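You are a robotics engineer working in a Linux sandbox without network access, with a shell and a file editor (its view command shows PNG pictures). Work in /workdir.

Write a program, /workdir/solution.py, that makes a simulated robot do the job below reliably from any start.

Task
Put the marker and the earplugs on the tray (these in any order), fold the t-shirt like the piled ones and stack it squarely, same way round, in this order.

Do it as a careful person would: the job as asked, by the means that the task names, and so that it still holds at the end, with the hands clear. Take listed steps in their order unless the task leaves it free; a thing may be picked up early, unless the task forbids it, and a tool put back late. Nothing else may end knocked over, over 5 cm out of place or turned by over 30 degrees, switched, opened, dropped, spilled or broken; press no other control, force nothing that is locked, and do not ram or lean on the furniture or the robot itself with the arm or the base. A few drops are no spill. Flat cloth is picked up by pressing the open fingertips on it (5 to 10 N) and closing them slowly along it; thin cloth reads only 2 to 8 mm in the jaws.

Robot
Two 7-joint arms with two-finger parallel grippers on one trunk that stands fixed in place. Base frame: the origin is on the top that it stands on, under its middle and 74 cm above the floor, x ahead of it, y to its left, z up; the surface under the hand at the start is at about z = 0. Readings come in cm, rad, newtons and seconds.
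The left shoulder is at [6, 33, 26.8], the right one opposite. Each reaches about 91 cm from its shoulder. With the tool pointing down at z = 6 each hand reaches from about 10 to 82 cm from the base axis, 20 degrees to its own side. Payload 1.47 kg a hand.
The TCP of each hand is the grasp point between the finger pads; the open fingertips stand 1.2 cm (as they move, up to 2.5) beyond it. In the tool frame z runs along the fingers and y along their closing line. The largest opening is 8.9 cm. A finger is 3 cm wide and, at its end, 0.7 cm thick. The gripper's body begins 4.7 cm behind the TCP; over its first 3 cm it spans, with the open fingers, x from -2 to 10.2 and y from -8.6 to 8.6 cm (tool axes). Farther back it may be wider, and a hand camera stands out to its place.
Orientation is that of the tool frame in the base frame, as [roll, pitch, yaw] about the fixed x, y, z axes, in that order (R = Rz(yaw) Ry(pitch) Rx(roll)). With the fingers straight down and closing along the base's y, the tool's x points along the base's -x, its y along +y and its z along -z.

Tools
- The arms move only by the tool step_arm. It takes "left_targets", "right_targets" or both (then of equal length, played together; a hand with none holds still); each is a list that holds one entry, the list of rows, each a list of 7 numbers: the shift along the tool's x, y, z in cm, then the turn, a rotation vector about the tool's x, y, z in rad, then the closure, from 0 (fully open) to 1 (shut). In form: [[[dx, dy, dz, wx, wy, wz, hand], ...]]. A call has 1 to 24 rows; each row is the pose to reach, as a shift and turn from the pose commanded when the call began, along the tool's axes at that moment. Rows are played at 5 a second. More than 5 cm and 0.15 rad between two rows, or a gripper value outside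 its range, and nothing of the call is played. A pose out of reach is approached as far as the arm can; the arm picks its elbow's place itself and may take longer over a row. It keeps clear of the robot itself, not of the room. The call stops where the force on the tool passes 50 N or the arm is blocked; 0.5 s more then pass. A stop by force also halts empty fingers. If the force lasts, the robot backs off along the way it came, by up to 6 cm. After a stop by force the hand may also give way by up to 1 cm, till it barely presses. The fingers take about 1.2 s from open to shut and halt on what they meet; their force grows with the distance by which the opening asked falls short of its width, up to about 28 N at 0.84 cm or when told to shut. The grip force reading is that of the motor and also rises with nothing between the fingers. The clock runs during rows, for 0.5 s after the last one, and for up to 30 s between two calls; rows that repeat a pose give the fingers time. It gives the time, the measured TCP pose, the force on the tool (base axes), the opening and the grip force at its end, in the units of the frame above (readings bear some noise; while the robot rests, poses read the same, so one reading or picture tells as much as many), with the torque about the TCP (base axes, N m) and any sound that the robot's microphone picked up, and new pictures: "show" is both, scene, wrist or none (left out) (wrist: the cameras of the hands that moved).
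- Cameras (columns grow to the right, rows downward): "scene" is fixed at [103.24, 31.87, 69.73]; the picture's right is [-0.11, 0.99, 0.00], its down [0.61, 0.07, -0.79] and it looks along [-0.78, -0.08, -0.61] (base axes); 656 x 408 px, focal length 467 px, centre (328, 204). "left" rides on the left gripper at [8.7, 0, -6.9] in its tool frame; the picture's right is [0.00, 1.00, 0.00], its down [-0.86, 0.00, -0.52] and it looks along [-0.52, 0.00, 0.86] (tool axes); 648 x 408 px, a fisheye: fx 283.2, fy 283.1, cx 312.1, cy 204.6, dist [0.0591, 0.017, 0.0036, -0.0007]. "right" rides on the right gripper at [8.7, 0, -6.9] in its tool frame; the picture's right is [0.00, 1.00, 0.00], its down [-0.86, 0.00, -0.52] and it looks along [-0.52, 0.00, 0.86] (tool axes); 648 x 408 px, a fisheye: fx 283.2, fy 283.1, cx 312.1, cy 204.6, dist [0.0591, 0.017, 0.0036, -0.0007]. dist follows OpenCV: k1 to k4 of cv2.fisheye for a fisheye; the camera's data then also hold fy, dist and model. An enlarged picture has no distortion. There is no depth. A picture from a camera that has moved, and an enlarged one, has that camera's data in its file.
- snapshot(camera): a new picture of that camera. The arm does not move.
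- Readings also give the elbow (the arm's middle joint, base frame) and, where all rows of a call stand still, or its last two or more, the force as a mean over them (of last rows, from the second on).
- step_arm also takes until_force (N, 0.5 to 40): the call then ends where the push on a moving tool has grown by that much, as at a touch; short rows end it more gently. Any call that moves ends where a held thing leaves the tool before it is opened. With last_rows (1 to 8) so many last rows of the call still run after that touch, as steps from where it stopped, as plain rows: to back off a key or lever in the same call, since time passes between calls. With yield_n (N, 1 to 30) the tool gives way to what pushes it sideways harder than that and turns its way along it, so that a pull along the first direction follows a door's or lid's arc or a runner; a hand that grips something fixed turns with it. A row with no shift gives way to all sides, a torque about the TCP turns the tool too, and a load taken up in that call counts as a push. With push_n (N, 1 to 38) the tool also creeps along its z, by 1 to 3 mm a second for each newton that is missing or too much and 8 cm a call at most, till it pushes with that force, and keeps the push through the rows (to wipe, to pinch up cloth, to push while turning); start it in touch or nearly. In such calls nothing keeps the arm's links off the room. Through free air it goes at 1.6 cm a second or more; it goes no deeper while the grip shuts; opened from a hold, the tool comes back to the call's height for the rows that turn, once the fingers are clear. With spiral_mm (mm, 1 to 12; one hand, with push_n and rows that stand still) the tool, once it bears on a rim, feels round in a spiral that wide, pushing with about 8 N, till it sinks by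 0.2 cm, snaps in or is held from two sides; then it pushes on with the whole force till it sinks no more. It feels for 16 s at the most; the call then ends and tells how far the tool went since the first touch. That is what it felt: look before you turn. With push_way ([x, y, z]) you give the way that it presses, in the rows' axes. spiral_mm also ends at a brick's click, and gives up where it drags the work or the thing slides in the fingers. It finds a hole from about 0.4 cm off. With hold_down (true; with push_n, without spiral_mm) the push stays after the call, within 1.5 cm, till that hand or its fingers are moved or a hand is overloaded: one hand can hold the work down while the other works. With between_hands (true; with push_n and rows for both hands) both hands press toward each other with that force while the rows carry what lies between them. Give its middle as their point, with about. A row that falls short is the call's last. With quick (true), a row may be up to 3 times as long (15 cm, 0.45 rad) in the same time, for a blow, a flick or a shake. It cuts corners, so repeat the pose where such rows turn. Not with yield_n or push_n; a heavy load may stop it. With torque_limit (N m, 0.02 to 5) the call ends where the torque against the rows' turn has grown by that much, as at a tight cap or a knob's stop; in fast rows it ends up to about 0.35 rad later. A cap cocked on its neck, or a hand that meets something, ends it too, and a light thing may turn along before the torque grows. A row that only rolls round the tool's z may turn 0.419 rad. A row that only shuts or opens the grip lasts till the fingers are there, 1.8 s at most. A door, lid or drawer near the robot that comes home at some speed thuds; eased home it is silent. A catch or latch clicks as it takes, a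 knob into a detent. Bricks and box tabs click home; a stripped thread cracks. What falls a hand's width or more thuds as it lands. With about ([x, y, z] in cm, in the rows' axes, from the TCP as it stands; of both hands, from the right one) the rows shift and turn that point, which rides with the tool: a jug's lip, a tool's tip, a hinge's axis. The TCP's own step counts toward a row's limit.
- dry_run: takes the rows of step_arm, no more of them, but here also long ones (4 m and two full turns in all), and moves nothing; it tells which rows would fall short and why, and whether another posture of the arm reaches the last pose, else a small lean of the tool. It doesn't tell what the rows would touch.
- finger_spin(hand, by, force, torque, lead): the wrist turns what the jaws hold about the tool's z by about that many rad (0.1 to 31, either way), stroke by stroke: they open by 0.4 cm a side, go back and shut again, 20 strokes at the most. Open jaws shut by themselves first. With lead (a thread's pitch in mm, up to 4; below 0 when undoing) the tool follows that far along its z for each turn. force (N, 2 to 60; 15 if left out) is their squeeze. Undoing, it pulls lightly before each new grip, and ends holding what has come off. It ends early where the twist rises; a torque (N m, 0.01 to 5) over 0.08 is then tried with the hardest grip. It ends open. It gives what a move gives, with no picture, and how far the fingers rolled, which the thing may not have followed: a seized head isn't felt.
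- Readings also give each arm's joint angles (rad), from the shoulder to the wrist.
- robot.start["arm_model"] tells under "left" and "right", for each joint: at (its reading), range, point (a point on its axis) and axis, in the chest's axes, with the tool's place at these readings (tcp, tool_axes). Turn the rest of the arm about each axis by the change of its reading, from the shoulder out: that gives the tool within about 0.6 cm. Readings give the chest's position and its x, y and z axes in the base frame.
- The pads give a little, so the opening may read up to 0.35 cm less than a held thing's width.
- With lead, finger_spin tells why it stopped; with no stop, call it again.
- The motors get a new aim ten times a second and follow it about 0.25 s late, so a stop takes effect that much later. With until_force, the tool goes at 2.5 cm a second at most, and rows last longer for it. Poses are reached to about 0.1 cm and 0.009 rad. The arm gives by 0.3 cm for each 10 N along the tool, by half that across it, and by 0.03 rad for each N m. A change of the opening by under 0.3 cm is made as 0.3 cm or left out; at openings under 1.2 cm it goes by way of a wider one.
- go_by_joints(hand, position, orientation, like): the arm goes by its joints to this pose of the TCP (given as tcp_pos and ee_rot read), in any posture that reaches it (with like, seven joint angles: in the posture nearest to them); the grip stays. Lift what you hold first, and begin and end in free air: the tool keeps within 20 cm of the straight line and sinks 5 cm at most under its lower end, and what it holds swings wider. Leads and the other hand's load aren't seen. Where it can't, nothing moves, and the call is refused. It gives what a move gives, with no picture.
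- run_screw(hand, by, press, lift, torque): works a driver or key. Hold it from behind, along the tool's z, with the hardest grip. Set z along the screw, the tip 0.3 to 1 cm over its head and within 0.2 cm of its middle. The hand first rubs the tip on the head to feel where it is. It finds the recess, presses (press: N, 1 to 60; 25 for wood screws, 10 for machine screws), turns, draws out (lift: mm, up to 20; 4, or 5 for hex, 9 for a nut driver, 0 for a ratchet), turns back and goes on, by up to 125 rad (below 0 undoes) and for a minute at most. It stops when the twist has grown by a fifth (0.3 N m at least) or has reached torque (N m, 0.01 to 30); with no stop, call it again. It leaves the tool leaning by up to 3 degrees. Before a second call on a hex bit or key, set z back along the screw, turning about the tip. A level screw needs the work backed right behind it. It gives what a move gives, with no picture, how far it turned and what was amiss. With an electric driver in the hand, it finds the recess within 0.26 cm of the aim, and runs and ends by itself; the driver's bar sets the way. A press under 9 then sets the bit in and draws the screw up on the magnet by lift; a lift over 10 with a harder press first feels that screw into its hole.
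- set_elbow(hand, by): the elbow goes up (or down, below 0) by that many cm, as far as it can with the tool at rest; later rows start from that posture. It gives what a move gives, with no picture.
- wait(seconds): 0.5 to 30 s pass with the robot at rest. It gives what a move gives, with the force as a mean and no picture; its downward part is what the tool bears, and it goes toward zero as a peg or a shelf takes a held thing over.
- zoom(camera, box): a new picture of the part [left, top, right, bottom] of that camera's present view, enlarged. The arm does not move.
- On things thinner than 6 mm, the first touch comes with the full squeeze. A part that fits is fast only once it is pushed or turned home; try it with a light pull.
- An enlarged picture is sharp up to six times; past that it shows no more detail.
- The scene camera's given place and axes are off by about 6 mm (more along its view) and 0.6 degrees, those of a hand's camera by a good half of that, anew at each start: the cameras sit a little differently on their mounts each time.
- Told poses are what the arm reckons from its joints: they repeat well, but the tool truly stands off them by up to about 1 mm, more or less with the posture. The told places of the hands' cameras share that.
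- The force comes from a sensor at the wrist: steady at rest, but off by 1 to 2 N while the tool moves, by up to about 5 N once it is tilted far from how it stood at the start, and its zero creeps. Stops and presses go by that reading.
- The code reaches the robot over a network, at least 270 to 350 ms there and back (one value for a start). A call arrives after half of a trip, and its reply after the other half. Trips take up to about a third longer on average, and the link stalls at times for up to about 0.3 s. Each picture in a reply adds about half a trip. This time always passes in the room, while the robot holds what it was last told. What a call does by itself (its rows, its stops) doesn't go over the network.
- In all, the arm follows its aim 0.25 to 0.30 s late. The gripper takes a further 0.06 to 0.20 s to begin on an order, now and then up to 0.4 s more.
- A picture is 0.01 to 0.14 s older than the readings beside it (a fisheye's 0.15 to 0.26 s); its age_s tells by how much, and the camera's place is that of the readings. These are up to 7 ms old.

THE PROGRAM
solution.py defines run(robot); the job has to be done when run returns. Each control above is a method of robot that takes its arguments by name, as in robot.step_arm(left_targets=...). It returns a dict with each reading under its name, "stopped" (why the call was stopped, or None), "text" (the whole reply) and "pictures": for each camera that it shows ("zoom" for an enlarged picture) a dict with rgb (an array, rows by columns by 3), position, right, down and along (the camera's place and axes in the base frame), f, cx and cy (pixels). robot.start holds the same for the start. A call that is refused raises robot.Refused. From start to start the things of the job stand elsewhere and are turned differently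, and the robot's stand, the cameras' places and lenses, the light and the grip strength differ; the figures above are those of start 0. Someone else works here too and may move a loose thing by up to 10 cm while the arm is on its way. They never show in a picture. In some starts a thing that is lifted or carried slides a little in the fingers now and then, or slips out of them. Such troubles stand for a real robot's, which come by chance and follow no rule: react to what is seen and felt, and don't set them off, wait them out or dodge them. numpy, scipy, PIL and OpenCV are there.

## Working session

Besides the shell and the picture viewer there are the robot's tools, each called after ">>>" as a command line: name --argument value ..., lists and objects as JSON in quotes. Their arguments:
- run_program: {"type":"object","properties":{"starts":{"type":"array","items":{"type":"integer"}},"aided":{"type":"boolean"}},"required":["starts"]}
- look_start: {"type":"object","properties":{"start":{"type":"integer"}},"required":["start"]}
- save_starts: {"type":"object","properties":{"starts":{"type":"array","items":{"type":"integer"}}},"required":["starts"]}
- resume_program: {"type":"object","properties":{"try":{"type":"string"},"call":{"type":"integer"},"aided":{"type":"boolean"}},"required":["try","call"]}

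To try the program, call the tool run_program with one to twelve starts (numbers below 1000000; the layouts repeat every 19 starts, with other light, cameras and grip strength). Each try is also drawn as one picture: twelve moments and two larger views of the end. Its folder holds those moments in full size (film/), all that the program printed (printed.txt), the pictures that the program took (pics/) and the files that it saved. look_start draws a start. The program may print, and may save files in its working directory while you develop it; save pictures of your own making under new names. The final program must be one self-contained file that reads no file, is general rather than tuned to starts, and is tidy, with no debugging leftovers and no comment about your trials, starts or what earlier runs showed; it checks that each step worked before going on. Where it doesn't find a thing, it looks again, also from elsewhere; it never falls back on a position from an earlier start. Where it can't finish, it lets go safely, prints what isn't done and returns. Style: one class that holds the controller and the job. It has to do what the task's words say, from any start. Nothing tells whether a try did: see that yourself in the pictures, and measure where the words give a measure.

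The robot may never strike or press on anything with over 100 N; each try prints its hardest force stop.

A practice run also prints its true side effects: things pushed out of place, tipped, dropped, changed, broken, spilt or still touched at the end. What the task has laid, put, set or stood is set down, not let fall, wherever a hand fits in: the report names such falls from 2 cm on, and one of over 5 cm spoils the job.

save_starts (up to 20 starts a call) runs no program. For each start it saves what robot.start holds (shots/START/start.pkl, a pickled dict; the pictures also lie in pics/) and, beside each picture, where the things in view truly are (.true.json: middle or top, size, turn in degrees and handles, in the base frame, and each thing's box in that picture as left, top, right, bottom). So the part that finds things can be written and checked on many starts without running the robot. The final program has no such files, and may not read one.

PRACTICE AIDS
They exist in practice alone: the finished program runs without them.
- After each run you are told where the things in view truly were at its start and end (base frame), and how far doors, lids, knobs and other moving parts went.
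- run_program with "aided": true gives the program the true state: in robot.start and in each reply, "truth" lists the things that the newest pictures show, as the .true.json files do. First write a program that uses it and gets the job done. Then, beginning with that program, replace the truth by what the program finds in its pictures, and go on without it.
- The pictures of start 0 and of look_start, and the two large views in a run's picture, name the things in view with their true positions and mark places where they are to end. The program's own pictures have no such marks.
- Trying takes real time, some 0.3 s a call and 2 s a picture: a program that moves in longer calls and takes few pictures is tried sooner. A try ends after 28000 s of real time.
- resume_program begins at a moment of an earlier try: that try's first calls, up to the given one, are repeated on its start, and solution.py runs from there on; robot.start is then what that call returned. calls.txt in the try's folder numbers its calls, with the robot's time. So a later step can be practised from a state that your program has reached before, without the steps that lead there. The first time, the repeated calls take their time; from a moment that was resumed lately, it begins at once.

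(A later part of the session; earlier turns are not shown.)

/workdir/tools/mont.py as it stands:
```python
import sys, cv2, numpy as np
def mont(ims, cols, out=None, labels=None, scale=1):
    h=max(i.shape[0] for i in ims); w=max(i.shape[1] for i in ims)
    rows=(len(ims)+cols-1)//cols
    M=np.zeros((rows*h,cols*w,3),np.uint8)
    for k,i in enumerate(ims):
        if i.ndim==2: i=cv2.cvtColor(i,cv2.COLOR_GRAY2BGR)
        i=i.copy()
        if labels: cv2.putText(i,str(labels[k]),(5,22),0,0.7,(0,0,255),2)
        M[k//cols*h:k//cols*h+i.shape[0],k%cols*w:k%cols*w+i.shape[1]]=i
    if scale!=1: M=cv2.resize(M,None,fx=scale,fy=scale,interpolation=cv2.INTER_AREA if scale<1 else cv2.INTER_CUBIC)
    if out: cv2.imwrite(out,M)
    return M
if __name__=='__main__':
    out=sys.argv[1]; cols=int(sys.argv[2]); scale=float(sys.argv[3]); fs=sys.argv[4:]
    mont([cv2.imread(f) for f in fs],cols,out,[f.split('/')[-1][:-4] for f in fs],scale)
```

```bash
cd /workdir && cat exp.py && cat tools/geo.py tools/show.py tools/fake.py tools/check.py
```

```text
FAST=dict(step=11,turn=0.4)
MID=dict(step=7,turn=0.3)
SLOW=dict(step=4.5,turn=0.14)
class Lost(Exception): pass
KNOWN={}
def note_truth(b):
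    for t in b.last.get('truth',[]):
        if 'folded' in t['name']:
            if t['centre'][2]>2: KNOWN['pile']=t
        else: KNOWN[t['name']]=t
def pretend(b,C,N):
    if hasattr(b.r,'truth') and isinstance(b.r.truth,list):
        b.r.truth=[{'name':'blue t-shirt','own_corners':C,'neck':N,'lies_open':0,'centre':np.mean(C,0).tolist()}]; b.last['truth']=b.r.truth
def stage(b,name):
    b.keep(name); b.log(name); note_truth(b)
    b.joints()
def go(b,left=None,right=None,spin={},grip={},parts=2,**kw):
    ok=b.move(**{h:glide(b,h,p,spin.get(h),grip.get(h),parts) for h,p in (('left',left),('right',right)) if p is not None},**kw)
    if b.last['stopped']:
        b.log('STOP'); b.keep('stop',{'scene':b.snap('scene')}); raise Lost()
    return ok
def aim(h,P,axis,near=None):
    r=radial(h,P) if near is None else near
    return r+wrap(axis+90-r,180)
def pinch(b,pts,w=4.0,push=7,z=3.8,high=15,lean={}):
    """pts: hand -> (x,y,spin)"""
    Q={h:pose([p[0],p[1],high],p[2],*lean.get(h,(0,0)),grip=closure(w)) for h,p in pts.items()}
    b.move(**{h:[q,alter(q,z=z+(p[3] if len(p)>3 else 0))] for (h,q),p in zip(Q.items(),pts.values())},**FAST)
    if push:
        b.play({h:[b.q[h]]*int(6+(z-3.8)*2)+[alter(b.q[h],grip=g) for g in np.linspace(closure(w),1,KNOWN['slow']+1)[1:]] for h in Q},push_n=push)
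        for h in Q: b.q[h]=b.measured(h,1.0)
    else:
        for h in Q: b.one(h,alter(b.q[h],z=2),until_force=5)
        b.move(**{h:alter(b.q[h],grip=1.0,d=[0,0,0.1]) for h in Q},hold=4)
    b.log('pinched',push,w)
def release(b,hands,w=4.0,up=10):
    b.move(**{h:[alter(b.q[h],grip=closure(w),d=[0,0,0.1])] for h in hands},hold=3)
    out={}
    for h in hands:
        q=b.q[h]; p=q[:3]-5*rotation(q).apply([0,0,1]); p2=p+[0,0,6]; r=radial(h,p); R=np.linalg.norm(p[:2]-SHOULDER[h]); p2[:2]+=unit(r)*np.clip(34-R,0,12)
        out[h]=[alter(q,p=p),easy(h,p2,q[5],q[6])]
    b.move(**out,**MID)
def swivel(b,h):
    q=b.q[h]; w=q[:3]-24.7*rotation(q).apply([0,0,1]); n=unit(radial(h,w)+90)
    return float((np.array(b.last[h+'_elbow'][:2])-SHOULDER[h])@n)
def upright(b,hands=HANDS,limit=0.55):
    for h in hands:
        j=b.last[h+'_joint angles']; q=b.q[h]
        if abs(j[2])>limit or abs(j[4])>limit:
            r=radial(h,q); like=[-SG[h]*np.radians(r),-0.3,0,1.8,0,1.4,SG[h]*np.radians(q[5]-r)]
            keep=b.last
            try: r=b.r.go_by_joints(hand=h,position=q[:3].tolist(),orientation=rotation(q).as_euler('xyz').tolist(),like=[float(v) for v in like])
            except b.r.Refused as e: b.note('refused',e); continue
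            b.n+=1; b.last=dict(keep,**{k:v for k,v in r.items() if k not in ('pictures','truth')}); b.log('posture',h); b.joints()
def view(b,name,yl=27,yr=-3,x=41):
    b.move(left=pose([x,yl,41],0,10,grip=b.q['left'][6]),right=pose([x,yr,41],0,10,grip=b.q['right'][6]),show='both',hold=1,**FAST); stage(b,name); upright(b)
def taut(b,force=2,far=9):
    d=b.q['left'][:3]-b.q['right'][:3]; d[2]=0; d*=far/np.linalg.norm(d)
    b.move(left=alter(b.q['left'],d=d),right=alter(b.q['right'],d=-d),step=1,until_force=force,show='both')
    L=np.linalg.norm(b.q['left'][:3]-b.q['right'][:3]); b.note('taut',round(L,1)); return L
def things(b):
    tr=KNOWN['tray']; a=tr['yaw']; c=np.array(tr['centre'][:2]); n=unit(a+90)
    if n[1]<0: n=-n
    for name,off,w in (('marker',2.3,4.5),('earplugs',-1.9,6)):
        t=KNOWN[name]; P=t['centre']; q=pose([P[0],P[1],14],aim('left',P,t['yaw']+90),grip=closure(w))
        b.one('left',q,alter(q,z=2.8),**FAST); b.one('left',alter(b.q['left'],grip=1.0)); b.log('got',name)
        D=c+off*n; wd=b.last['left_gripper_width']
        q=pose([*D,12],aim('left',D,a+90),grip=1.0)
        b.one('left',alter(b.q['left'],z=12),q,alter(q,z=4.5),**MID); b.one('left',alter(q,z=3),until_force=3); b.log('set')
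        b.one('left',alter(b.q['left'],grip=closure(wd+1.2))); b.one('left',alter(b.q['left'],z=18),**MID)
def run(robot):
    b=Base(robot); note_truth(b)
    try: job(b,which(robot))
    except Lost: print('lost at',b.n)
def job(b,k):
    route=('G','I')[k%2]; ending=('collar','fold')[k//2%2]; lean=(0,25,25)[k//4%3]; push=(7,7,0)[k//4%3]; W=(4,5,4)[k//4%3]
    b.note(route,ending,lean,push,W); KNOWN['slow']=1 if k<4 else 4
    T=b.truth(); c=np.array(T['centre']); P=np.array(T['own_corners'][2])
    b.move(left=pose([40,36,41],0,15),right=pose([38,-26,41],0,15),show='both',**FAST); stage(b,'start')
    KNOWN.setdefault('pile',{'centre':[38,-31,3],'yaw':90})
    things(b); b.one('left',pose([42,18,30],aim('left',P,angle(c-P)+90),grip=closure(4)),**FAST); upright(b,limit=0.4)
    d=(c-P)[:2]; P=P[:2]+d/np.linalg.norm(d)*0.5
    pinch(b,{'left':(*P,aim('left',P,angle(d)+90))},push=push,high=19)
    tipp=[40,0,92]
    go(b,left=[[*(b.q['left'][:2]*0.4+np.array(tipp[:2])*0.6),35],tipp],right=[[46,-30,30]]*2,spin={'left':radial('left',tipp),'right':30},hold=3,show='both',**MID); stage(b,'hang')
    pretend(b,[[40,1,14],[45,12,35],[45,8,90],[48,8,22]],[45,8,50])
    C=np.array(b.truth()['own_corners']); i=C[:,2].argmin(); drop=92-C[i,2]
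    go(b,left=[[40,-2,drop+1],[45,30,drop-28]],right=[[44,-22,30],[38,-8,34]],spin={'right':0},show='both',**MID); stage(b,'laid')
    T=b.truth(); P=np.array(T['own_corners'][i][:2]); d=np.array(T['centre'][:2])-P; P=P+d/np.linalg.norm(d)*0.5
    pinch(b,{'right':(*P,aim('right',P,angle(d)+90))},push=push,z=4.5)
    def spread(z,half,c=8,x=52):
        go(b,left=[[*b.q['left'][:2],max(25,b.q['left'][2])],[x,c+half,z]],right=[[*b.q['right'][:2],max(25,b.q['right'][2])],[x,c-half,z]],spin={'left':0,'right':0},**MID)
    spread(60,33,6); L=taut(b); stage(b,'taut')
    yl=43; yr=yl-L+3
    go(b,left=[[55,yl,50],[34,yl,28]],right=[[55,yr,50],[34,yr,28]],show='both',**MID); stage(b,'diag')
    go(b,right=[[28,-10,16]],**MID); b.one('right',alter(b.q['right'],grip=closure(4),d=[0,0,0.1]),hold=3)
    b.one('right',pose([42,-4,34],0,15,grip=closure(4)),show='both',**FAST); stage(b,'free')
    pretend(b,[[30,-10,4],[35,-2,1],[34,42,26],[53,-6,0]],[45,26,0])
    T=b.truth(); P=np.array(T['own_corners'][3][:2]); d=np.array([P[0]-10,P[1]+14])-P
    pinch(b,{'right':(*P,aim('right',P,angle(d)+90))},push=push)
    yc=float(np.clip(KNOWN['tray']['centre'][1]-38,11,15))
    spread(66,31,yc); L=taut(b); stage(b,'T')
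    yl,yr=yc+L/2-0.7,yc-L/2+0.7
    both=lambda pts,**kw: go(b,left=[[x,yl,z] for x,z in pts],right=[[x,yr,z] for x,z in pts],**kw)
    def S_lay(near,far,axis,start,dz=(0,0)):
        """hands keep their other coordinate; the held line ends at `start` on `axis`, the packet spans start..start+27"""
        pts=[(start+5,52),(start+17.5,40),(start+30,28),(start+3,5.5),(start+0.3,3.8)]
        out={}
        for h,e in zip(HANDS,dz):
            out[h]=[]
            for j,(t,z) in enumerate(pts):
                p=b.q[h][:3].copy(); p[axis]=t; p[2]=z+e
                q=easy(h,p,b.q[h][5],want=25 if (axis==1 and h=='right' and j in (1,2)) else 0)
                if j>=3: q=pose(p,b.q[h][5],lean*axis,90*axis,1.0)
                out[h].append(q)
        b.move(**{h:out[h][0] for h in HANDS},hold=3,**MID); b.log('S0')
        b.move(**{h:out[h][1:3] for h in HANDS},show='both',**SLOW); stage(b,'S1')
        b.move(**{h:out[h][3:] for h in HANDS},show='both',**SLOW); stage(b,'S2')
        if b.last['stopped']: raise Lost()
        release(b,HANDS)
    if route=='G':
        both([(70,56),(66,30),(30,14)],**MID)
        b.move(left=pose([27,yl-6,11],0,25,180,1),right=pose([27,yr+5,9],0,20,200,1),**SLOW); release(b,HANDS); view(b,'Tlay',yc+15,yc-15)
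        pretend(b,[[65.3,yc-22.5,-12],[65.3,yc+22.5,-12],[26,yl-5,1],[26,yr+5,1]],[40,yc,1])
        C=np.array(b.truth()['own_corners']); H=C[:2][np.argsort(-C[:2,1])]
        xm=[h[0]-3.3-(33.3-(-h[2]+3.5)) if h[2]<-2 else h[0]+2-33.3 for h in H]; ym=H[:,1].mean(); b.note('mid',xm,ym)
        pinch(b,{'left':(xm[0],ym+22.3,-90),'right':(xm[1],ym-22.3,90,2)},w=W,push=push)
        yl,yr=yc+21,yc-21
        both([(42,24),(40,52)],**MID); L=taut(b,1.5,5); stage(b,'mid')
        yl,yr=yc+L/2-0.4,yc-L/2+0.4
        both([(25,43),(25,39)],hold=2,**MID)
        both([(55,9)],**SLOW)
        b.move(left=pose([59,yl,3.8],-90,lean,180,1.0),right=pose([59,yr,4.6],90,lean,180,1.0),show='both',**SLOW); stage(b,'halfheld')
        release(b,HANDS); view(b,'half',yc+15,yc-15)
        pretend(b,[[28,yc-22.5,0],[28,yc+22.5,0],[36,yl+8,1],[36,yr-8,1]],[27,yc,1])
        N=np.array(b.truth()['neck']); xa,xb=N[0]+2.7,57.6
        pinch(b,{'left':(xb,yc-13.5,0),'right':(xa,N[1]-13.5,0)},w=W,push=push,z=4.5)
        y0=-4
        go(b,left=[[xb,y0+3,22],[xb,y0+4,57]],right=[[xa,y0+3,22],[xa,y0+4,57]],show='both',**MID); stage(b,'side')
        S_lay(None,None,1,y0); view(b,'packet',y0+28,y0-2)
        pretend(b,[[28,y0+24,0],[28,y0+2,0],[36,y0+2,1],[36,y0+24,1]],[27,y0+13.5,1])
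        N=np.array(b.truth()['neck'])
        if ending=='collar': pinch(b,{'left':(N[0]+3,N[1]+10,0),'right':(N[0]+3,N[1]-10,0)},w=W,push=push,z=6); half=10
        else: pinch(b,{'left':(57,y0+24.5,-90),'right':(57,y0+2.5,-90)},w=W,push=push,z=6); half=11
        top=44; drop=30 if ending=='collar' else 33
    else:
        both([(60,56),(29,25)],**MID)
        b.move(left=pose([27,yl-7,13],0,25,180,1),right=pose([27,yr+7,11],0,20,200,1),**SLOW); release(b,HANDS); view(b,'Tlay',yc+15,yc-15,42)
        pretend(b,[[57,yc-22.5,0],[57,yc+22.5,0],[26,yl-5,1],[26,yr+5,1]],[40,yc,1])
        C=np.array(b.truth()['own_corners']); H=C[:2][np.argsort(-C[:2,1])]
        pinch(b,{'left':(H[0,0],H[0,1]-0.5,0,H[0,2]),'right':(H[1,0],H[1,1]+0.5,0,H[1,2])},push=push)
        yl,yr=yc+20,yc-20
        both([(52,30),(46,78)],**MID); L=taut(b,1.5,5); stage(b,'hem')
        yl,yr=yc+L/2-0.4,yc-L/2+0.4
        both([(24,76),(24,71)],hold=3,**MID)
        both([(55,40),(42,25),(59,6)],**SLOW); release(b,HANDS); view(b,'Z',yc+15,yc-15)
        pretend(b,[[58,yc-22.5,0],[58,yc+22.5,0],[36,yl+8,1],[36,yr-8,1]],[26,yc,1])
        T=b.truth(); N=np.array(T['neck']); C=np.array(T['own_corners']); H=C[:2][np.argsort(-C[:2,1])]
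        P=H[1]+(H[0]-H[1])*0.2
        pinch(b,{'left':(N[0]+2.5,N[1]-13.5,0),'right':(P[0],P[1],0)},w=W,push=push,z=4.5)
        go(b,left=[[32,8,22],[38,22,45],[42,33,60]],right=[[58,-6,22],[52,-18,45],[42,-23,60]],spin={'left':-90,'right':-90},**MID); L=taut(b,1.5,6); stage(b,'side')
        yl=24 if ending=='collar' else 36; yr=yl-L+0.8; x0=31
        go(b,left=[[x0+5,yl,57]],right=[[x0+5,yr,61]],**MID)
        S_lay(None,None,0,x0,(0,3.5)); view(b,'strip',28,-4)
        pretend(b,[[33,yr,4],[54,yr,4],[33,25,1],[54,25,1]],[x0+13.5,yl+2.5,1])
        N=np.array(b.truth()['neck'])
        if ending=='collar':
            b.move(left=pose([54,30,25],-90,grip=closure(W)),right=pose([35,0,25],-90,20,90,grip=closure(W)),**FAST)
            pinch(b,{'left':(N[0]+10,N[1]-3,-90),'right':(N[0]-10,N[1]-3,-90)},w=W,push=push,z=5.5,lean={'right':(25,90),'left':(10,-90)}); half=10; top=76
        else:
            b.move(left=pose([54,20,25],0,grip=closure(W)),right=pose([33,-8,25],0,grip=closure(W)),**FAST)
            pinch(b,{'left':(x0+24.5,N[1]-33,0),'right':(x0+2.5,N[1]-33,0)},w=W,push=push,z=5.5); half=11; top=46; drop=35
    # carry
    pl=KNOWN['pile']; pc=np.array(pl['centre'][:2]); psi=90+wrap(pl['yaw']-90,180); v=unit(psi-90); b.note('pile',pc,psi)
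    m=(b.q['left'][:2]+b.q['right'][:2])/2; a0=angle(b.q['left'][:2]-b.q['right'][:2]); s0={h:b.q[h][5]-a0 for h in HANDS}
    def pair(P,z,a,tilt=None):
        out={}
        for h in HANDS:
            p=[*(P+SG[h]*half*unit(a)),z]
            out[h]=easy(h,p,np.clip(s0[h]+a,radial(h,p)-152,radial(h,p)+152))
        return out
    def carry(*steps,**kw):
        Q=[pair(*s) for s in steps]; b.move(**{h:[q[h] for q in Q] for h in HANDS},**kw)
        if b.last['stopped']: b.log('STOP'); b.keep('stop',{'scene':b.snap('scene')}); raise Lost()
    mid=np.array([44,4.0])
    carry((m*0.3+mid*0.7,top*0.4,a0*0.7+27),(mid,top*0.8,a0*0.3+63),(mid,top,90),hold=3,show='both',**MID); stage(b,'carry')
    if route=='I' and ending=='collar':
        carry((pc-3*v+[0,10],top,psi),(pc-13*v,72,psi),hold=3,**MID)
        carry((pc-13*v,69,psi),(pc+4*v,52,psi),(pc+21*v,36,psi),show='both',**SLOW); stage(b,'P1')
        carry((pc+6*v,22,psi),(pc-8*v,9.5,psi),(pc-10.2*v,7.8,psi),show='both',**SLOW)
    elif ending=='collar':
        carry((pc+10*v+[0,10],top,psi),(pc+21*v,drop+10,psi),hold=3,**MID)
        carry((pc+21*v,drop+6,psi),(pc+6*v,22,psi),(pc-8*v,10,psi),(pc-10.2*v,8.2,psi),show='both',**SLOW)
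    else:
        carry((pc-3*v+[0,10],top,psi),(pc-16*v,drop+9,psi),hold=3,**MID)
        carry((pc-16*v,drop+5,psi),(pc+0*v,24,psi),(pc+14*v,10,psi),(pc+16.5*v,8.2,psi),show='both',**SLOW)
    stage(b,'onpile'); release(b,HANDS)
    b.move(left=pose([44,2,36],0,15,grip=closure(4)),right=pose([pc[0]+3,pc[1],41],0,8,grip=closure(4)),show='both',hold=1,**FAST); stage(b,'end')
import numpy as np, cv2
def project(p, P):
    d=np.asarray(P,float)-np.asarray(p['position'])
    x=d@np.asarray(p['right']); y=d@np.asarray(p['down']); z=d@np.asarray(p['along'])
    if p.get('model')=='fisheye':
        r=np.hypot(x,y)+1e-9; th=np.arctan2(r,z); k=p['dist']; t2=th*th
        td=th*(1+t2*(k[0]+t2*(k[1]+t2*(k[2]+t2*k[3]))))
        u=p['cx']+p['f']*td*x/r; v=p['cy']+p['fy']*td*y/r
        bad=th>1.25
    else:
        bad=z<1e-3; z=np.where(bad,1,z)
        u=p['cx']+p['f']*x/z; v=p['cy']+p['f']*y/z
    return np.stack([np.where(bad,-1e4,u),np.where(bad,-1e4,v)],-1)
def ortho(p,z=0,x0=-20,x1=75,y0=-65,y1=90,s=5):
    X,Y=np.meshgrid(np.arange(x0,x1,1/s),np.arange(y0,y1,1/s),indexing='ij')
    uv=project(p,np.stack([X,Y,np.full_like(X,z)],-1)).astype(np.float32)
    return cv2.remap(np.ascontiguousarray(p['rgb']),uv[...,0],uv[...,1],cv2.INTER_LINEAR)
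def grid(im,x0=-20,y0=-65,s=5,step=10):
    im=np.ascontiguousarray(im); h,w=im.shape[:2]; o=im.copy()
    for x in range(int(np.ceil(x0/step))*step,int(x0+h/s),step):
        cv2.line(o,(0,int((x-x0)*s)),(w,int((x-x0)*s)),(0,255,255),1); cv2.putText(im,str(x),(0,int((x-x0)*s)),0,0.4,(0,0,255))
    for y in range(int(np.ceil(y0/step))*step,int(y0+w/s),step):
        cv2.line(o,(int((y-y0)*s),0),(int((y-y0)*s),h),(0,255,255),1); cv2.putText(im,str(y),(int((y-y0)*s),10),0,0.4,(0,0,255))
    return cv2.addWeighted(im,0.75,o,0.25,0)
"""show.py out cols scale spec... ; spec = run/startdir:name:cam (o prefix: ortho)"""
import sys,glob,pickle; sys.path.insert(0,'/workdir/tools')
from mont import *; from geo import *
out,cols,scale=sys.argv[1],int(sys.argv[2]),float(sys.argv[3]); ims=[];L=[]
for sp in sys.argv[4:]:
    run,ks,names,cams=sp.split(':')
    for k in ks.split(','):
        for name in names.split(','):
            for f in sorted(glob.glob(f'/workdir/runs/{run}_start{k}/*{name}.pkl')):
                d=pickle.load(open(f,'rb'))
                for c in cams.split(','):
                    p=d['pictures'].get(c.lstrip('o'))
                    if p is None: continue
                    ims.append(grid(ortho(p,0.5,5,73,-50,58,6)[:,:,::-1],5,-50,6) if c[0]=='o' else p['rgb'][:,:,::-1]); L.append(f'{k} {f.split("/")[-1][:-4]}')
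mont(ims,cols,'/workdir/view/'+out+'.png',L,scale)
"""kinematic stand-in for the robot, to check motions offline"""
import numpy as np, pickle, sys
sys.path.insert(0,'/workdir/tools')
from kin import *
def segd(a,b,c,d):
    t=np.linspace(0,1,8)[:,None]; A=a+(b-a)*t; B=c+(d-c)*t
    return np.linalg.norm(A[:,None]-B[None],axis=2).min()
class Fake:
    class Refused(Exception): pass
    def __init__(s,k=0,verbose=True):
        s.start=pickle.load(open(f'/workdir/shots/{k}/start.pkl','rb')); s.v=verbose
        s.arm={h:Arm(s.start['arm_model'][h]) for h in ('left','right')}
        s.j={h:s.arm[h].at.copy() for h in s.arm}; s.g={h:0 for h in s.arm}; s.t=0; s.n=0; s.truth=[]
        s.cmd={h:s.arm[h].fk(s.j[h])[:2] for h in s.arm}
    def links(s,h):
        c,C,P,A=s.arm[h].fk(s.j[h]); z=C[:,2]; x=C[:,0]
        return [(P[1],P[3],6.5),(P[3],P[5],5.5),(P[5],c-z*26,5),(c-z*26,c-z*9,4.8),(c-z*8+x*8,c-z*8+x*8,2.5),(c-z*6,c+z*1.5,1.8),(P[1]-[0,0,26],P[1],6)]
    def reply(s):
        r={'t':s.t,'stopped':None,'text':'','pictures':s.start['pictures'],'truth':s.truth}
        for h in s.arm:
            c,C,P,A=s.arm[h].fk(s.j[h])
            r.update({h+'_tcp_pos':c.round(2).tolist(),h+'_ee_rot':Rot.from_matrix(C).as_euler('xyz').tolist(),h+'_ft_force':[0,0,0],h+'_gripper_width':round(max(0.4,8.9*(1-s.g[h])),2),h+'_joint angles':s.j[h].tolist(),h+'_elbow':P[3].tolist(),h+'_grasp_force':0})
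        return r
    def step_arm(s,left_targets=None,right_targets=None,quick=False,**kw):
        T={h:np.array(t[0]) for h,t in (('left',left_targets),('right',right_targets)) if t is not None}
        n=len(next(iter(T.values()))); assert n<=24; s.n+=1; W={}
        def warn(k,v,i): 
            if k not in W or v<W[k][0]: W[k]=(round(float(v),2),i+1)
        base=dict(s.cmd)
        for i in range(n):
            for h,t in T.items():
                p=base[h][0]+base[h][1]@t[i,:3]; R=base[h][1]@Rot.from_rotvec(t[i,3:6]).as_matrix()
                d=np.linalg.norm(p-s.cmd[h][0]); rv=Rot.from_matrix(s.cmd[h][1].T@R).as_rotvec(); f=3 if quick else 1
                assert d<=5*f and np.linalg.norm(rv)<=0.15*f,(d,rv)
                for u in (0.5,1):
                    s.j[h],e=s.arm[h].ik(s.j[h],s.cmd[h][0]+(p-s.cmd[h][0])*u,s.cmd[h][1]@Rot.from_rotvec(rv*u).as_matrix())
                s.cmd[h]=(p,R); s.g[h]=t[i,6]
                if e>0.3: warn(h+' short',-e,i)
                m=np.minimum(s.j[h]-s.arm[h].rng[:,0],s.arm[h].rng[:,1]-s.j[h])
                if m.min()<0.15: warn(f'{h} lim{m.argmin()+1}',m.min(),i)
                L=s.links(h); el=L[1][0]
                if el[0]<-9: warn(h+' wall',el[0],i)
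                if h=='right' and el[0]<0 and el[1]<-44: warn('shelf',el[1],i)
                lo=min(min(a[2],b[2])-r for a,b,r in L[1:5] if min(a[0],b[0])<70) if any(min(a[0],b[0])<70 for a,b,r in L[1:5]) else 9
                if lo<1: warn(h+' table',lo,i)
                pole=min(segd(a,b,np.array([0,0,0.]),np.array([0,0,90.]))-r-3 for a,b,r in L[:6])
                if pole<2: warn(h+' pole',pole,i)
                own=min(segd(a,b,*L[6][:2])-r-6 for a,b,r in L[2:6])
                if own<2: warn(h+' own',own,i)
            gap=min(segd(a,b,c,d)-r-q for a,b,r in s.links('left') for c,d,q in s.links('right'))
            if gap<3: warn('arms',gap,i)
        s.t+=n*0.2+0.85
        if W and s.v: print('  !! call',s.n,W)
        return s.reply()
    def set_elbow(s,hand,by):
        a=s.arm[hand]; q=s.j[hand]; z0=a.fk(q)[2][3][2]; s.n+=1
        for _ in range(120):
            c,C,P,A=a.fk(q); J=np.vstack([np.cross(A,c-P).T/100,A.T*0.3]); n=np.linalg.svd(J)[2][-1]*0.03
            if a.fk(q+n)[2][3][2]<a.fk(q-n)[2][3][2]: n=-n
            q2,e=a.ik(q+n,*s.cmd[hand])
            if e>0.1 or a.fk(q2)[2][3][2]<=P[3][2] or P[3][2]-z0>by: break
            q=q2
        s.j[hand]=q; s.t+=2
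        return s.reply()
    def go_by_joints(s,hand,position,orientation,like):
        R=Rot.from_euler('xyz',orientation).as_matrix(); s.cmd[hand]=(np.array(position),R); s.n+=1
        s.j[hand],e=s.arm[hand].ik(np.array(like),*s.cmd[hand],it=100); s.t+=3; assert e<0.3
        return s.reply()
    def snapshot(s,camera): s.t+=0.5; return s.reply()
    def zoom(s,**k): return s.reply()
import sys,os,json; sys.path.insert(0,'/workdir/tools')
from fake import *
os.makedirs('/tmp/w',exist_ok=True)
src=open('/workdir/solution.py').read()
for k in map(int,sys.argv[1:]):
    r=Fake(k); r.start['truth']=sum([json.load(open(f'/workdir/shots/{k}/pics/000_{c}.true.json'))['things'] for c in ('scene','left','right')],[])
    r.truth=[{'name':'blue t-shirt','own_corners':[[40,8,5],[45,12,35],[45,8,90],[48,8,22]],'neck':[45,8,50],'lies_open':0,'centre':[40,10,3]}]
    os.chdir('/tmp/w'); g={}; exec(src,g); print('start',k); g['run'](r); print('  time',round(r.t,1),'calls',r.n)
    os.system(f'cp log.txt log{k}.txt')
```

View /workdir/start0/pics/000_scene.png

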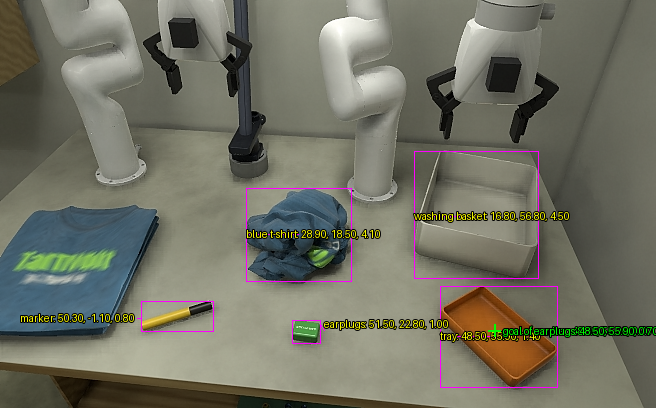

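```bash
cd /workdir && ls runs runs/007_start3 && cat runs/007_start3/log.txt | cut -c1-200 | head -150
```

```text
runs:
002_start0
003_start0
003_start1
003_start2
003_start3
004_start0
004_start1
004_start2
004_start3
004_start4
004_start5
004_start7
004_start8
005_start0
005_start1
005_start3
005_start4
005_start5
005_start7
005_start8
005_start9
006_start0
007_start0
007_start1
007_start10
007_start11
007_start2
007_start3
007_start4
007_start5
007_start6
007_start7
007_start8
007_start9

runs/007_start3:
001_start.pkl
017_hang.pkl
018_laid.pkl
022_taut.pkl
023_diag.pkl
026_free.pkl
030_T.pkl
035_Tlay.pkl
040_hem.pkl
045_Z.pkl
049_side.pkl
052_S1.pkl
053_S2.pkl
056_strip.pkl
060_carry.pkl
062_onpile.pkl
065_end.pkl
calls.txt
film
film.png
log.txt
pics
printed.txt
solution.py
    I fold 0 7 4
    start H,S [[39.6, 11.8, 0.9], [29.3, 8.3, 0.1], [38.7, 21.2, 0.8], [37.7, 4.0, 0.1]] N [19.5, 14.0, 0.4] 0.12
#1 t=2.4/6 start |L 40.0 36.0 41.0 w8.88 F 0.0 -0.3 -0.5 |R 38.0 -26.1 41.0 w8.88 F -0.4 0.3 -0.6 
    l [-0.01, -0.65, -0.06, 2.16, -0.02, 1.36, -0.07] e[-7.0, 33.0, 53.0] r [0.09, -0.69, 0.1, 2.18, 0.02, 1.39, 0.18] e[-8.0, -34.0, 53.0]
#3 t=8.4/11 got marker |L 48.2 -4.7 2.8 w1.68 F 0.0 0.1 -0.1 |R 38.1 -26.0 41.0 w8.88 F -0.1 0.1 -0.2 
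#5 t=13.6/19 set |L 49.2 51.7 3.2 w1.68 F 0.1 -0.1 0.2 |R 38.1 -26.0 41.0 w8.88 F -0.1 0.3 -0.3 stopped in row 1 (left hand): the force on the tool changed by as much as was asked; the c
#9 t=21.7/28 got earplugs |L 48.6 25.5 2.8 w0.0 F -0.1 0.1 -0.4 |R 38.1 -26.0 41.0 w8.88 F -0.1 0.2 -0.4 
#11 t=25.7/33 set |L 52.5 49.2 3.0 w0.0 F 0.2 -0.2 -0.1 |R 38.1 -26.0 41.0 w8.88 F -0.1 0.3 -0.4 
#16 t=39.0/160 pinched 7 4.0 |L 38.4 20.8 2.8 w0.44 F -1.6 0.5 7.1 |R 38.1 -26.0 41.0 w8.88 F -0.1 0.1 -0.3 
    hang H,S [[37.5, 7.6, 15.0], [47.6, 0.1, 37.4], [40.8, -1.1, 93.9], [48.1, 1.1, 23.8]] N [38.9, -8.6, 57.0] 0.07
#17 t=43.7/262 hang |L 39.8 0.0 91.8 w0.4 F -0.7 -0.4 -2.0 |R 46.0 -29.9 30.0 w8.88 F 0.1 -0.4 0.0 
    l [0.44, -0.27, 0.28, 1.42, 0.35, 0.1, -0.27] e[3.0, 33.0, 56.0] r [0.13, -0.26, -0.05, 2.1, -0.01, 1.3, -0.44] e[4.0, -34.0, 56.0]
    laid H,S [[34.3, -1.6, 0.6], [48.4, 11.7, 1.7], [45.8, 29.0, 46.7], [48.7, 2.4, 0.1]] N [38.1, 19.2, 12.3] 0.16
#18 t=47.5/322 laid |L 44.8 30.1 48.7 w0.4 F -0.3 -0.5 -0.9 |R 38.0 -8.0 34.1 w8.88 F 0.0 -0.2 0.1 
    l [0.21, -0.2, -0.11, 1.5, -0.02, 1.8, -0.67] e[5.0, 34.0, 57.0] r [0.26, -0.26, 0.34, 1.97, 0.09, 1.42, 0.58] e[3.0, -32.0, 56.0]
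#20 t=52.9/402 pinched 7 4.0 |L 44.8 30.0 48.8 w0.4 F -0.2 -0.3 -0.9 |R 34.5 -1.0 3.1 w0.28 F -0.2 -1.5 7.0 
    taut 72.1
    taut H,S [[53.2, -28.4, 54.4], [58.6, -5.6, 31.3], [54.2, 42.2, 58.9], [53.3, -8.4, 11.0]] N [54.4, 26.7, 23.4] 0.14
#22 t=59.0/494 taut |L 51.8 42.2 59.7 w0.44 F -0.7 -2.7 -1.4 |R 52.4 -29.9 59.6 w0.28 F -1.2 2.5 -0.9 stopped in row 4 (left hand): the force on the tool changed by as much as was asked; the c
    l [0.05, -0.27, -0.2, 1.47, -0.04, 1.34, -0.16] e[3.0, 34.0, 56.0] r [0.1, -0.26, -0.04, 1.47, 0.04, 1.36, 0.05] e[3.0, -33.0, 57.0]
    diag H,S [[32.5, -25.0, 22.8], [42.4, -2.7, 1.3], [35.2, 42.9, 25.8], [52.9, -5.7, 0.1]] N [47.2, 29.5, 0.2] 0.31
#23 t=62.6/542 diag |L 34.0 43.0 28.0 w0.4 F 0.0 -1.4 -0.9 |R 34.1 -26.1 28.0 w0.28 F 0.5 0.5 -0.6 
    l [-0.03, -0.5, -0.25, 2.32, -0.11, 1.47, -0.22] e[-4.0, 34.0, 55.0] r [0.15, -0.49, 0.07, 2.32, 0.03, 1.49, 0.2] e[-3.0, -34.0, 55.0]
    free H,S [[25.7, -13.8, 2.4], [40.8, -0.3, 1.2], [35.2, 42.9, 25.8], [52.1, -5.4, 0.1]] N [49.2, 30.5, 0.2] 0.39
#26 t=68.5/612 free |L 34.0 43.0 28.1 w0.4 F 0.1 -0.6 -0.6 |R 42.2 -4.0 34.1 w4.0 F 0.1 0.2 0.0 
    l [-0.03, -0.51, -0.25, 2.32, -0.11, 1.47, -0.22] e[-4.0, 34.0, 55.0] r [0.2, -0.24, 0.5, 2.01, -0.05, 1.14, 0.71] e[3.0, -31.0, 56.0]
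#28 t=74.6/690 pinched 7 4.0 |L 34.0 43.0 28.1 w0.4 F 0.2 -0.4 -0.7 |R 52.5 -5.4 2.9 w0.4 F -1.2 -0.8 6.8 
    taut 67.3
    T H,S [[55.1, -12.8, 13.2], [53.2, 32.1, 12.3], [54.6, 46.4, 65.8], [53.8, -20.4, 63.4]] N [55.8, 11.9, 50.1] 0.13
#30 t=81.0/787 T |L 52.1 46.2 66.0 w0.44 F -0.4 -2.4 -1.6 |R 52.0 -21.2 65.5 w0.4 F -1.3 3.4 -0.1 stopped in row 4 (left hand): the force on the tool changed by as much as was asked; the c
    l [0.01, -0.29, -0.22, 1.42, -0.07, 1.2, -0.23] e[3.0, 34.0, 56.0] r [-0.05, -0.32, 0.18, 1.48, 0.18, 1.17, 0.15] e[2.0, -32.0, 56.0]
    Tlay H,S [[58.0, -14.2, 1.8], [52.8, 30.4, 0.2], [27.5, 43.8, 1.2], [24.2, -15.3, 3.7]] N [29.9, 11.3, 0.7] 0.57
#35 t=92.5/898 Tlay |L 41.9 27.2 41.1 w3.96 F 0.0 0.0 -0.7 |R 42.0 -2.8 41.1 w4.0 F -0.1 0.1 -0.3 
    l [0.08, -0.49, 0.07, 2.03, 0.01, 1.44, 0.14] e[-3.0, 33.0, 55.0] r [0.04, -0.14, 0.65, 1.67, -0.03, 1.44, 0.7] e[6.0, -30.0, 56.0]
#36 t=94.6/901 posture right |L 41.9 27.3 41.0 w3.96 F 0.1 0.1 -0.7 |R 42.0 -2.6 41.0 w4.0 F -0.5 0.4 -0.5 
    l [0.08, -0.49, 0.07, 2.03, 0.01, 1.44, 0.14] e[-3.0, 33.0, 55.0] r [0.65, -0.1, 0.1, 1.67, -0.11, 1.45, 0.76] e[7.0, -31.0, 56.0]
    SHORT right 2.7 0.0 []
    l [0.04, 0.34, 0.02, 2.25, -0.01, 0.55, 0.07] e[21.0, 32.0, 53.0] r [0.4, 0.56, -0.05, 1.88, 0.05, 0.7, 0.32] e[24.0, -26.0, 49.0]
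#38 t=100.1/958 pinched 7 4.0 |L 52.9 29.7 2.9 w0.32 F 0.8 -0.8 5.9 |R 58.1 -13.7 2.9 w0.28 F -1.0 -0.8 6.7 
    taut 46.4
    hem H,S [[47.3, -9.8, 76.8], [49.5, 36.1, 77.1], [45.9, 38.7, 24.9], [49.2, -6.8, 20.8]] N [48.7, 21.9, 11.9] 0.1
#40 t=107.1/1055 hem |L 46.2 35.6 77.5 w0.28 F -0.6 -1.5 -1.5 |R 45.9 -10.8 77.6 w0.28 F -2.5 2.5 0.8 stopped in row 5 (left hand): the force on the tool changed by as much as was asked; the c
    l [0.03, -0.49, -0.07, 1.46, 0.02, 1.03, -0.05] e[-3.0, 34.0, 55.0] r [0.55, -0.41, -0.05, 1.5, 0.06, 0.82, 0.48] e[0.0, -37.0, 56.0]
    Z H,S [[60.3, -10.5, 0.3], [61.6, 35.2, 0.1], [42.6, 35.4, 0.1], [34.3, -6.2, 0.7]] N [25.1, 21.2, 0.3] 0.51
#45 t=121.8/1199 Z |L 41.0 27.3 41.1 w3.96 F -0.2 -0.3 -0.7 |R 40.9 -2.8 40.9 w4.0 F -0.4 0.3 -0.1 
    l [0.07, -0.53, 0.07, 2.05, 0.01, 1.44, 0.14] e[-4.0, 33.0, 55.0] r [0.66, -0.14, 0.11, 1.71, -0.11, 1.45, 0.78] e[7.0, -32.0, 56.0]
    SHORT left 1.8 0.01 []
    l [0.16, 0.02, 0.7, 2.74, -0.02, 0.39, 0.87] e[10.0, 29.0, 56.0] r [0.52, 0.78, -0.0, 1.5, 0.0, 0.85, 0.52] e[27.0, -21.0, 44.0]
    SHORT right 1.8 0.01 []
    l [0.16, 0.02, 0.7, 2.74, -0.02, 0.39, 0.87] e[10.0, 29.0, 56.0] r [0.52, 0.78, -0.0, 1.5, 0.0, 0.85, 0.52] e[27.0, -21.0, 44.0]
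#47 t=132.3/1303 pinched 7 4 |L 27.8 7.4 2.7 w0.44 F -0.1 0.2 7.2 |R 60.7 -1.5 2.8 w0.36 F 0.4 0.2 6.7 
    taut 61.8
    side H,S [[41.9, -24.0, 49.3], [43.3, -14.4, 20.2], [45.6, 28.6, 8.2], [39.4, 27.8, 40.2]] N [43.5, 41.8, 43.9] 0.16
#49 t=138.0/1373 side |L 41.8 36.0 59.8 w0.4 F -0.1 -1.5 -2.0 |R 42.1 -25.8 59.5 w0.32 F -0.7 1.8 -0.9 stopped in row 4 (left hand): the force on the tool changed by as much as was asked; the c
    l [0.26, -0.43, -0.21, 1.48, -0.11, 1.67, -1.55] e[-1.0, 36.0, 56.0] r [0.48, -0.42, -0.18, 1.48, -0.09, 1.64, 1.85] e[0.0, -37.0, 56.0]
#51 t=141.3/1400 S0 |L 36.0 36.0 52.1 w0.4 F 0.3 -0.8 -1.5 |R 36.0 -25.0 55.5 w0.32 F -0.3 1.0 -0.6 
    S1 H,S [[59.2, -24.1, 21.2], [47.2, -17.3, 0.2], [39.9, 25.2, 0.3], [55.2, 27.7, 8.8]] N [60.9, 41.1, 11.8] 0.36
#52 t=144.5/1436 S1 |L 60.9 36.0 28.1 w0.4 F -0.3 -0.8 -1.6 |R 61.0 -25.1 31.7 w0.32 F 0.0 0.9 -0.6 
    l [0.2, 0.26, -0.3, 1.58, 0.08, 1.32, -1.68] e[18.0, 32.0, 54.0] r [0.34, 0.26, -0.23, 1.47, 0.06, 1.4, 1.68] e[18.0, -30.0, 54.0]
    S2 H,S [[39.0, -23.7, 4.1], [45.1, -16.7, 0.2], [37.1, 25.4, 0.1], [46.7, 28.0, 2.3]] N [44.9, 40.9, 1.0] 0.47
#53 t=148.5/1488 S2 |L 31.3 36.1 3.9 w0.4 F 0.4 -1.0 -0.8 |R 31.5 -25.1 7.4 w0.36 F 0.2 0.8 0.8 
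    l [0.12, -0.31, -0.3, 3.0, -0.22, 0.44, -1.55] e[2.0, 35.0, 56.0] r [0.43, -0.42, -0.16, 2.95, -0.11, 0.61, 1.94] e[-0.0, -37.0, 56.0]
    strip H,S [[39.2, -22.9, 4.3], [45.1, -16.7, 0.2], [37.0, 25.1, 0.1], [46.7, 27.9, 2.3]] N [45.0, 41.1, 0.8] 0.47
#56 t=155.3/1528 strip |L 41.0 28.0 41.0 w4.0 F 0.2 0.1 -1.1 |R 41.0 -4.1 41.1 w3.96 F -0.3 0.3 -0.5 
    l [-0.06, -0.54, 0.15, 2.06, 0.07, 1.44, 0.07] e[-4.0, 31.0, 55.0] r [0.8, -0.17, -0.04, 1.74, -0.13, 1.44, 0.77] e[6.0, -33.0, 57.0]
    SHORT left 2.8 0.01 []
    l [0.19, 0.59, 0.3, 1.88, -0.25, 0.71, 0.63] e[26.0, 28.0, 48.0] r [0.96, 0.41, 0.02, 2.15, -0.01, 0.58, 0.99] e[15.0, -20.0, 52.0]
    SHORT right 2.8 0.01 []
    l [0.19, 0.59, 0.3, 1.88, -0.25, 0.71, 0.63] e[26.0, 28.0, 48.0] r [0.96, 0.41, 0.02, 2.15, -0.01, 0.58, 0.99] e[15.0, -20.0, 52.0]
#59 t=164.2/1585 pinched 7 4 |L 55.6 7.9 2.7 w0.48 F 0.4 -1.2 6.6 |R 33.8 8.1 2.8 w0.36 F 0.1 -0.2 6.5 
    pile [ 36.1 -34.1] 76.0
    carry H,S [[46.5, -5.6, 11.2], [46.3, 15.1, 11.4], [45.8, 8.6, 17.7], [45.6, 0.1, 19.9]] N [38.6, 4.8, 6.6] 0.1
#60 t=167.4/1632 carry |L 43.9 15.0 45.5 w0.44 F 0.4 -0.2 -2.1 |R 44.0 -6.9 45.6 w0.36 F -0.6 0.0 -0.7 
    l [0.18, -0.11, 0.24, 1.5, 0.02, 1.75, 2.0] e[8.0, 31.0, 57.0] r [0.73, -0.06, -0.12, 1.47, -0.01, 1.63, -0.97] e[9.0, -31.0, 56.0]
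    onpile H,S [[21.3, -40.4, 4.1], [32.4, -20.0, 5.3], [29.6, -29.4, 6.6], [29.6, -38.3, 5.2]] N [21.0, -30.5, 5.1] 0.3
#62 t=175.3/1712 onpile |L 54.7 -27.2 7.5 w0.44 F -0.8 0.3 -0.9 |R 49.4 -48.8 8.1 w0.32 F -0.7 0.0 0.2 
    l [0.67, 0.94, 0.24, 1.4, -0.66, 0.17, 2.69] e[26.0, 16.0, 40.0] r [1.76, -0.41, -2.08, 2.23, -0.53, 0.77, -1.3] e[13.0, -46.0, 53.0]
    end H,S [[21.3, -40.4, 4.1], [32.3, -20.0, 5.2], [29.5, -29.4, 6.5], [29.5, -38.3, 5.2]] N [21.0, -30.5, 5.1] 0.3
#65 t=181.3/1746 end |L 43.8 2.0 35.3 w4.04 F 0.6 0.0 -1.1 |R 39.1 -34.0 40.8 w4.04 F -0.2 0.4 -0.4 
    l [-0.04, -0.18, 0.73, 1.88, -0.06, 1.19, 0.72] e[5.0, 29.0, 56.0] r [1.75, 0.96, -2.47, 2.02, 0.66, 1.8, -0.74] e[5.0, -11.0, 47.0]
```

```bash
cd /workdir && python3 tools/show.py a 4 0.72 007:3:hang,laid,diag,free,T,Tlay,hem,Z,side,S1,S2,strip,carry,onpile,end:scene && python3 tools/show.py b 4 0.72 007:0,1,2,3,4,5,6,7,8,9,10,11:diag:scene
```

```text
(no output)
```

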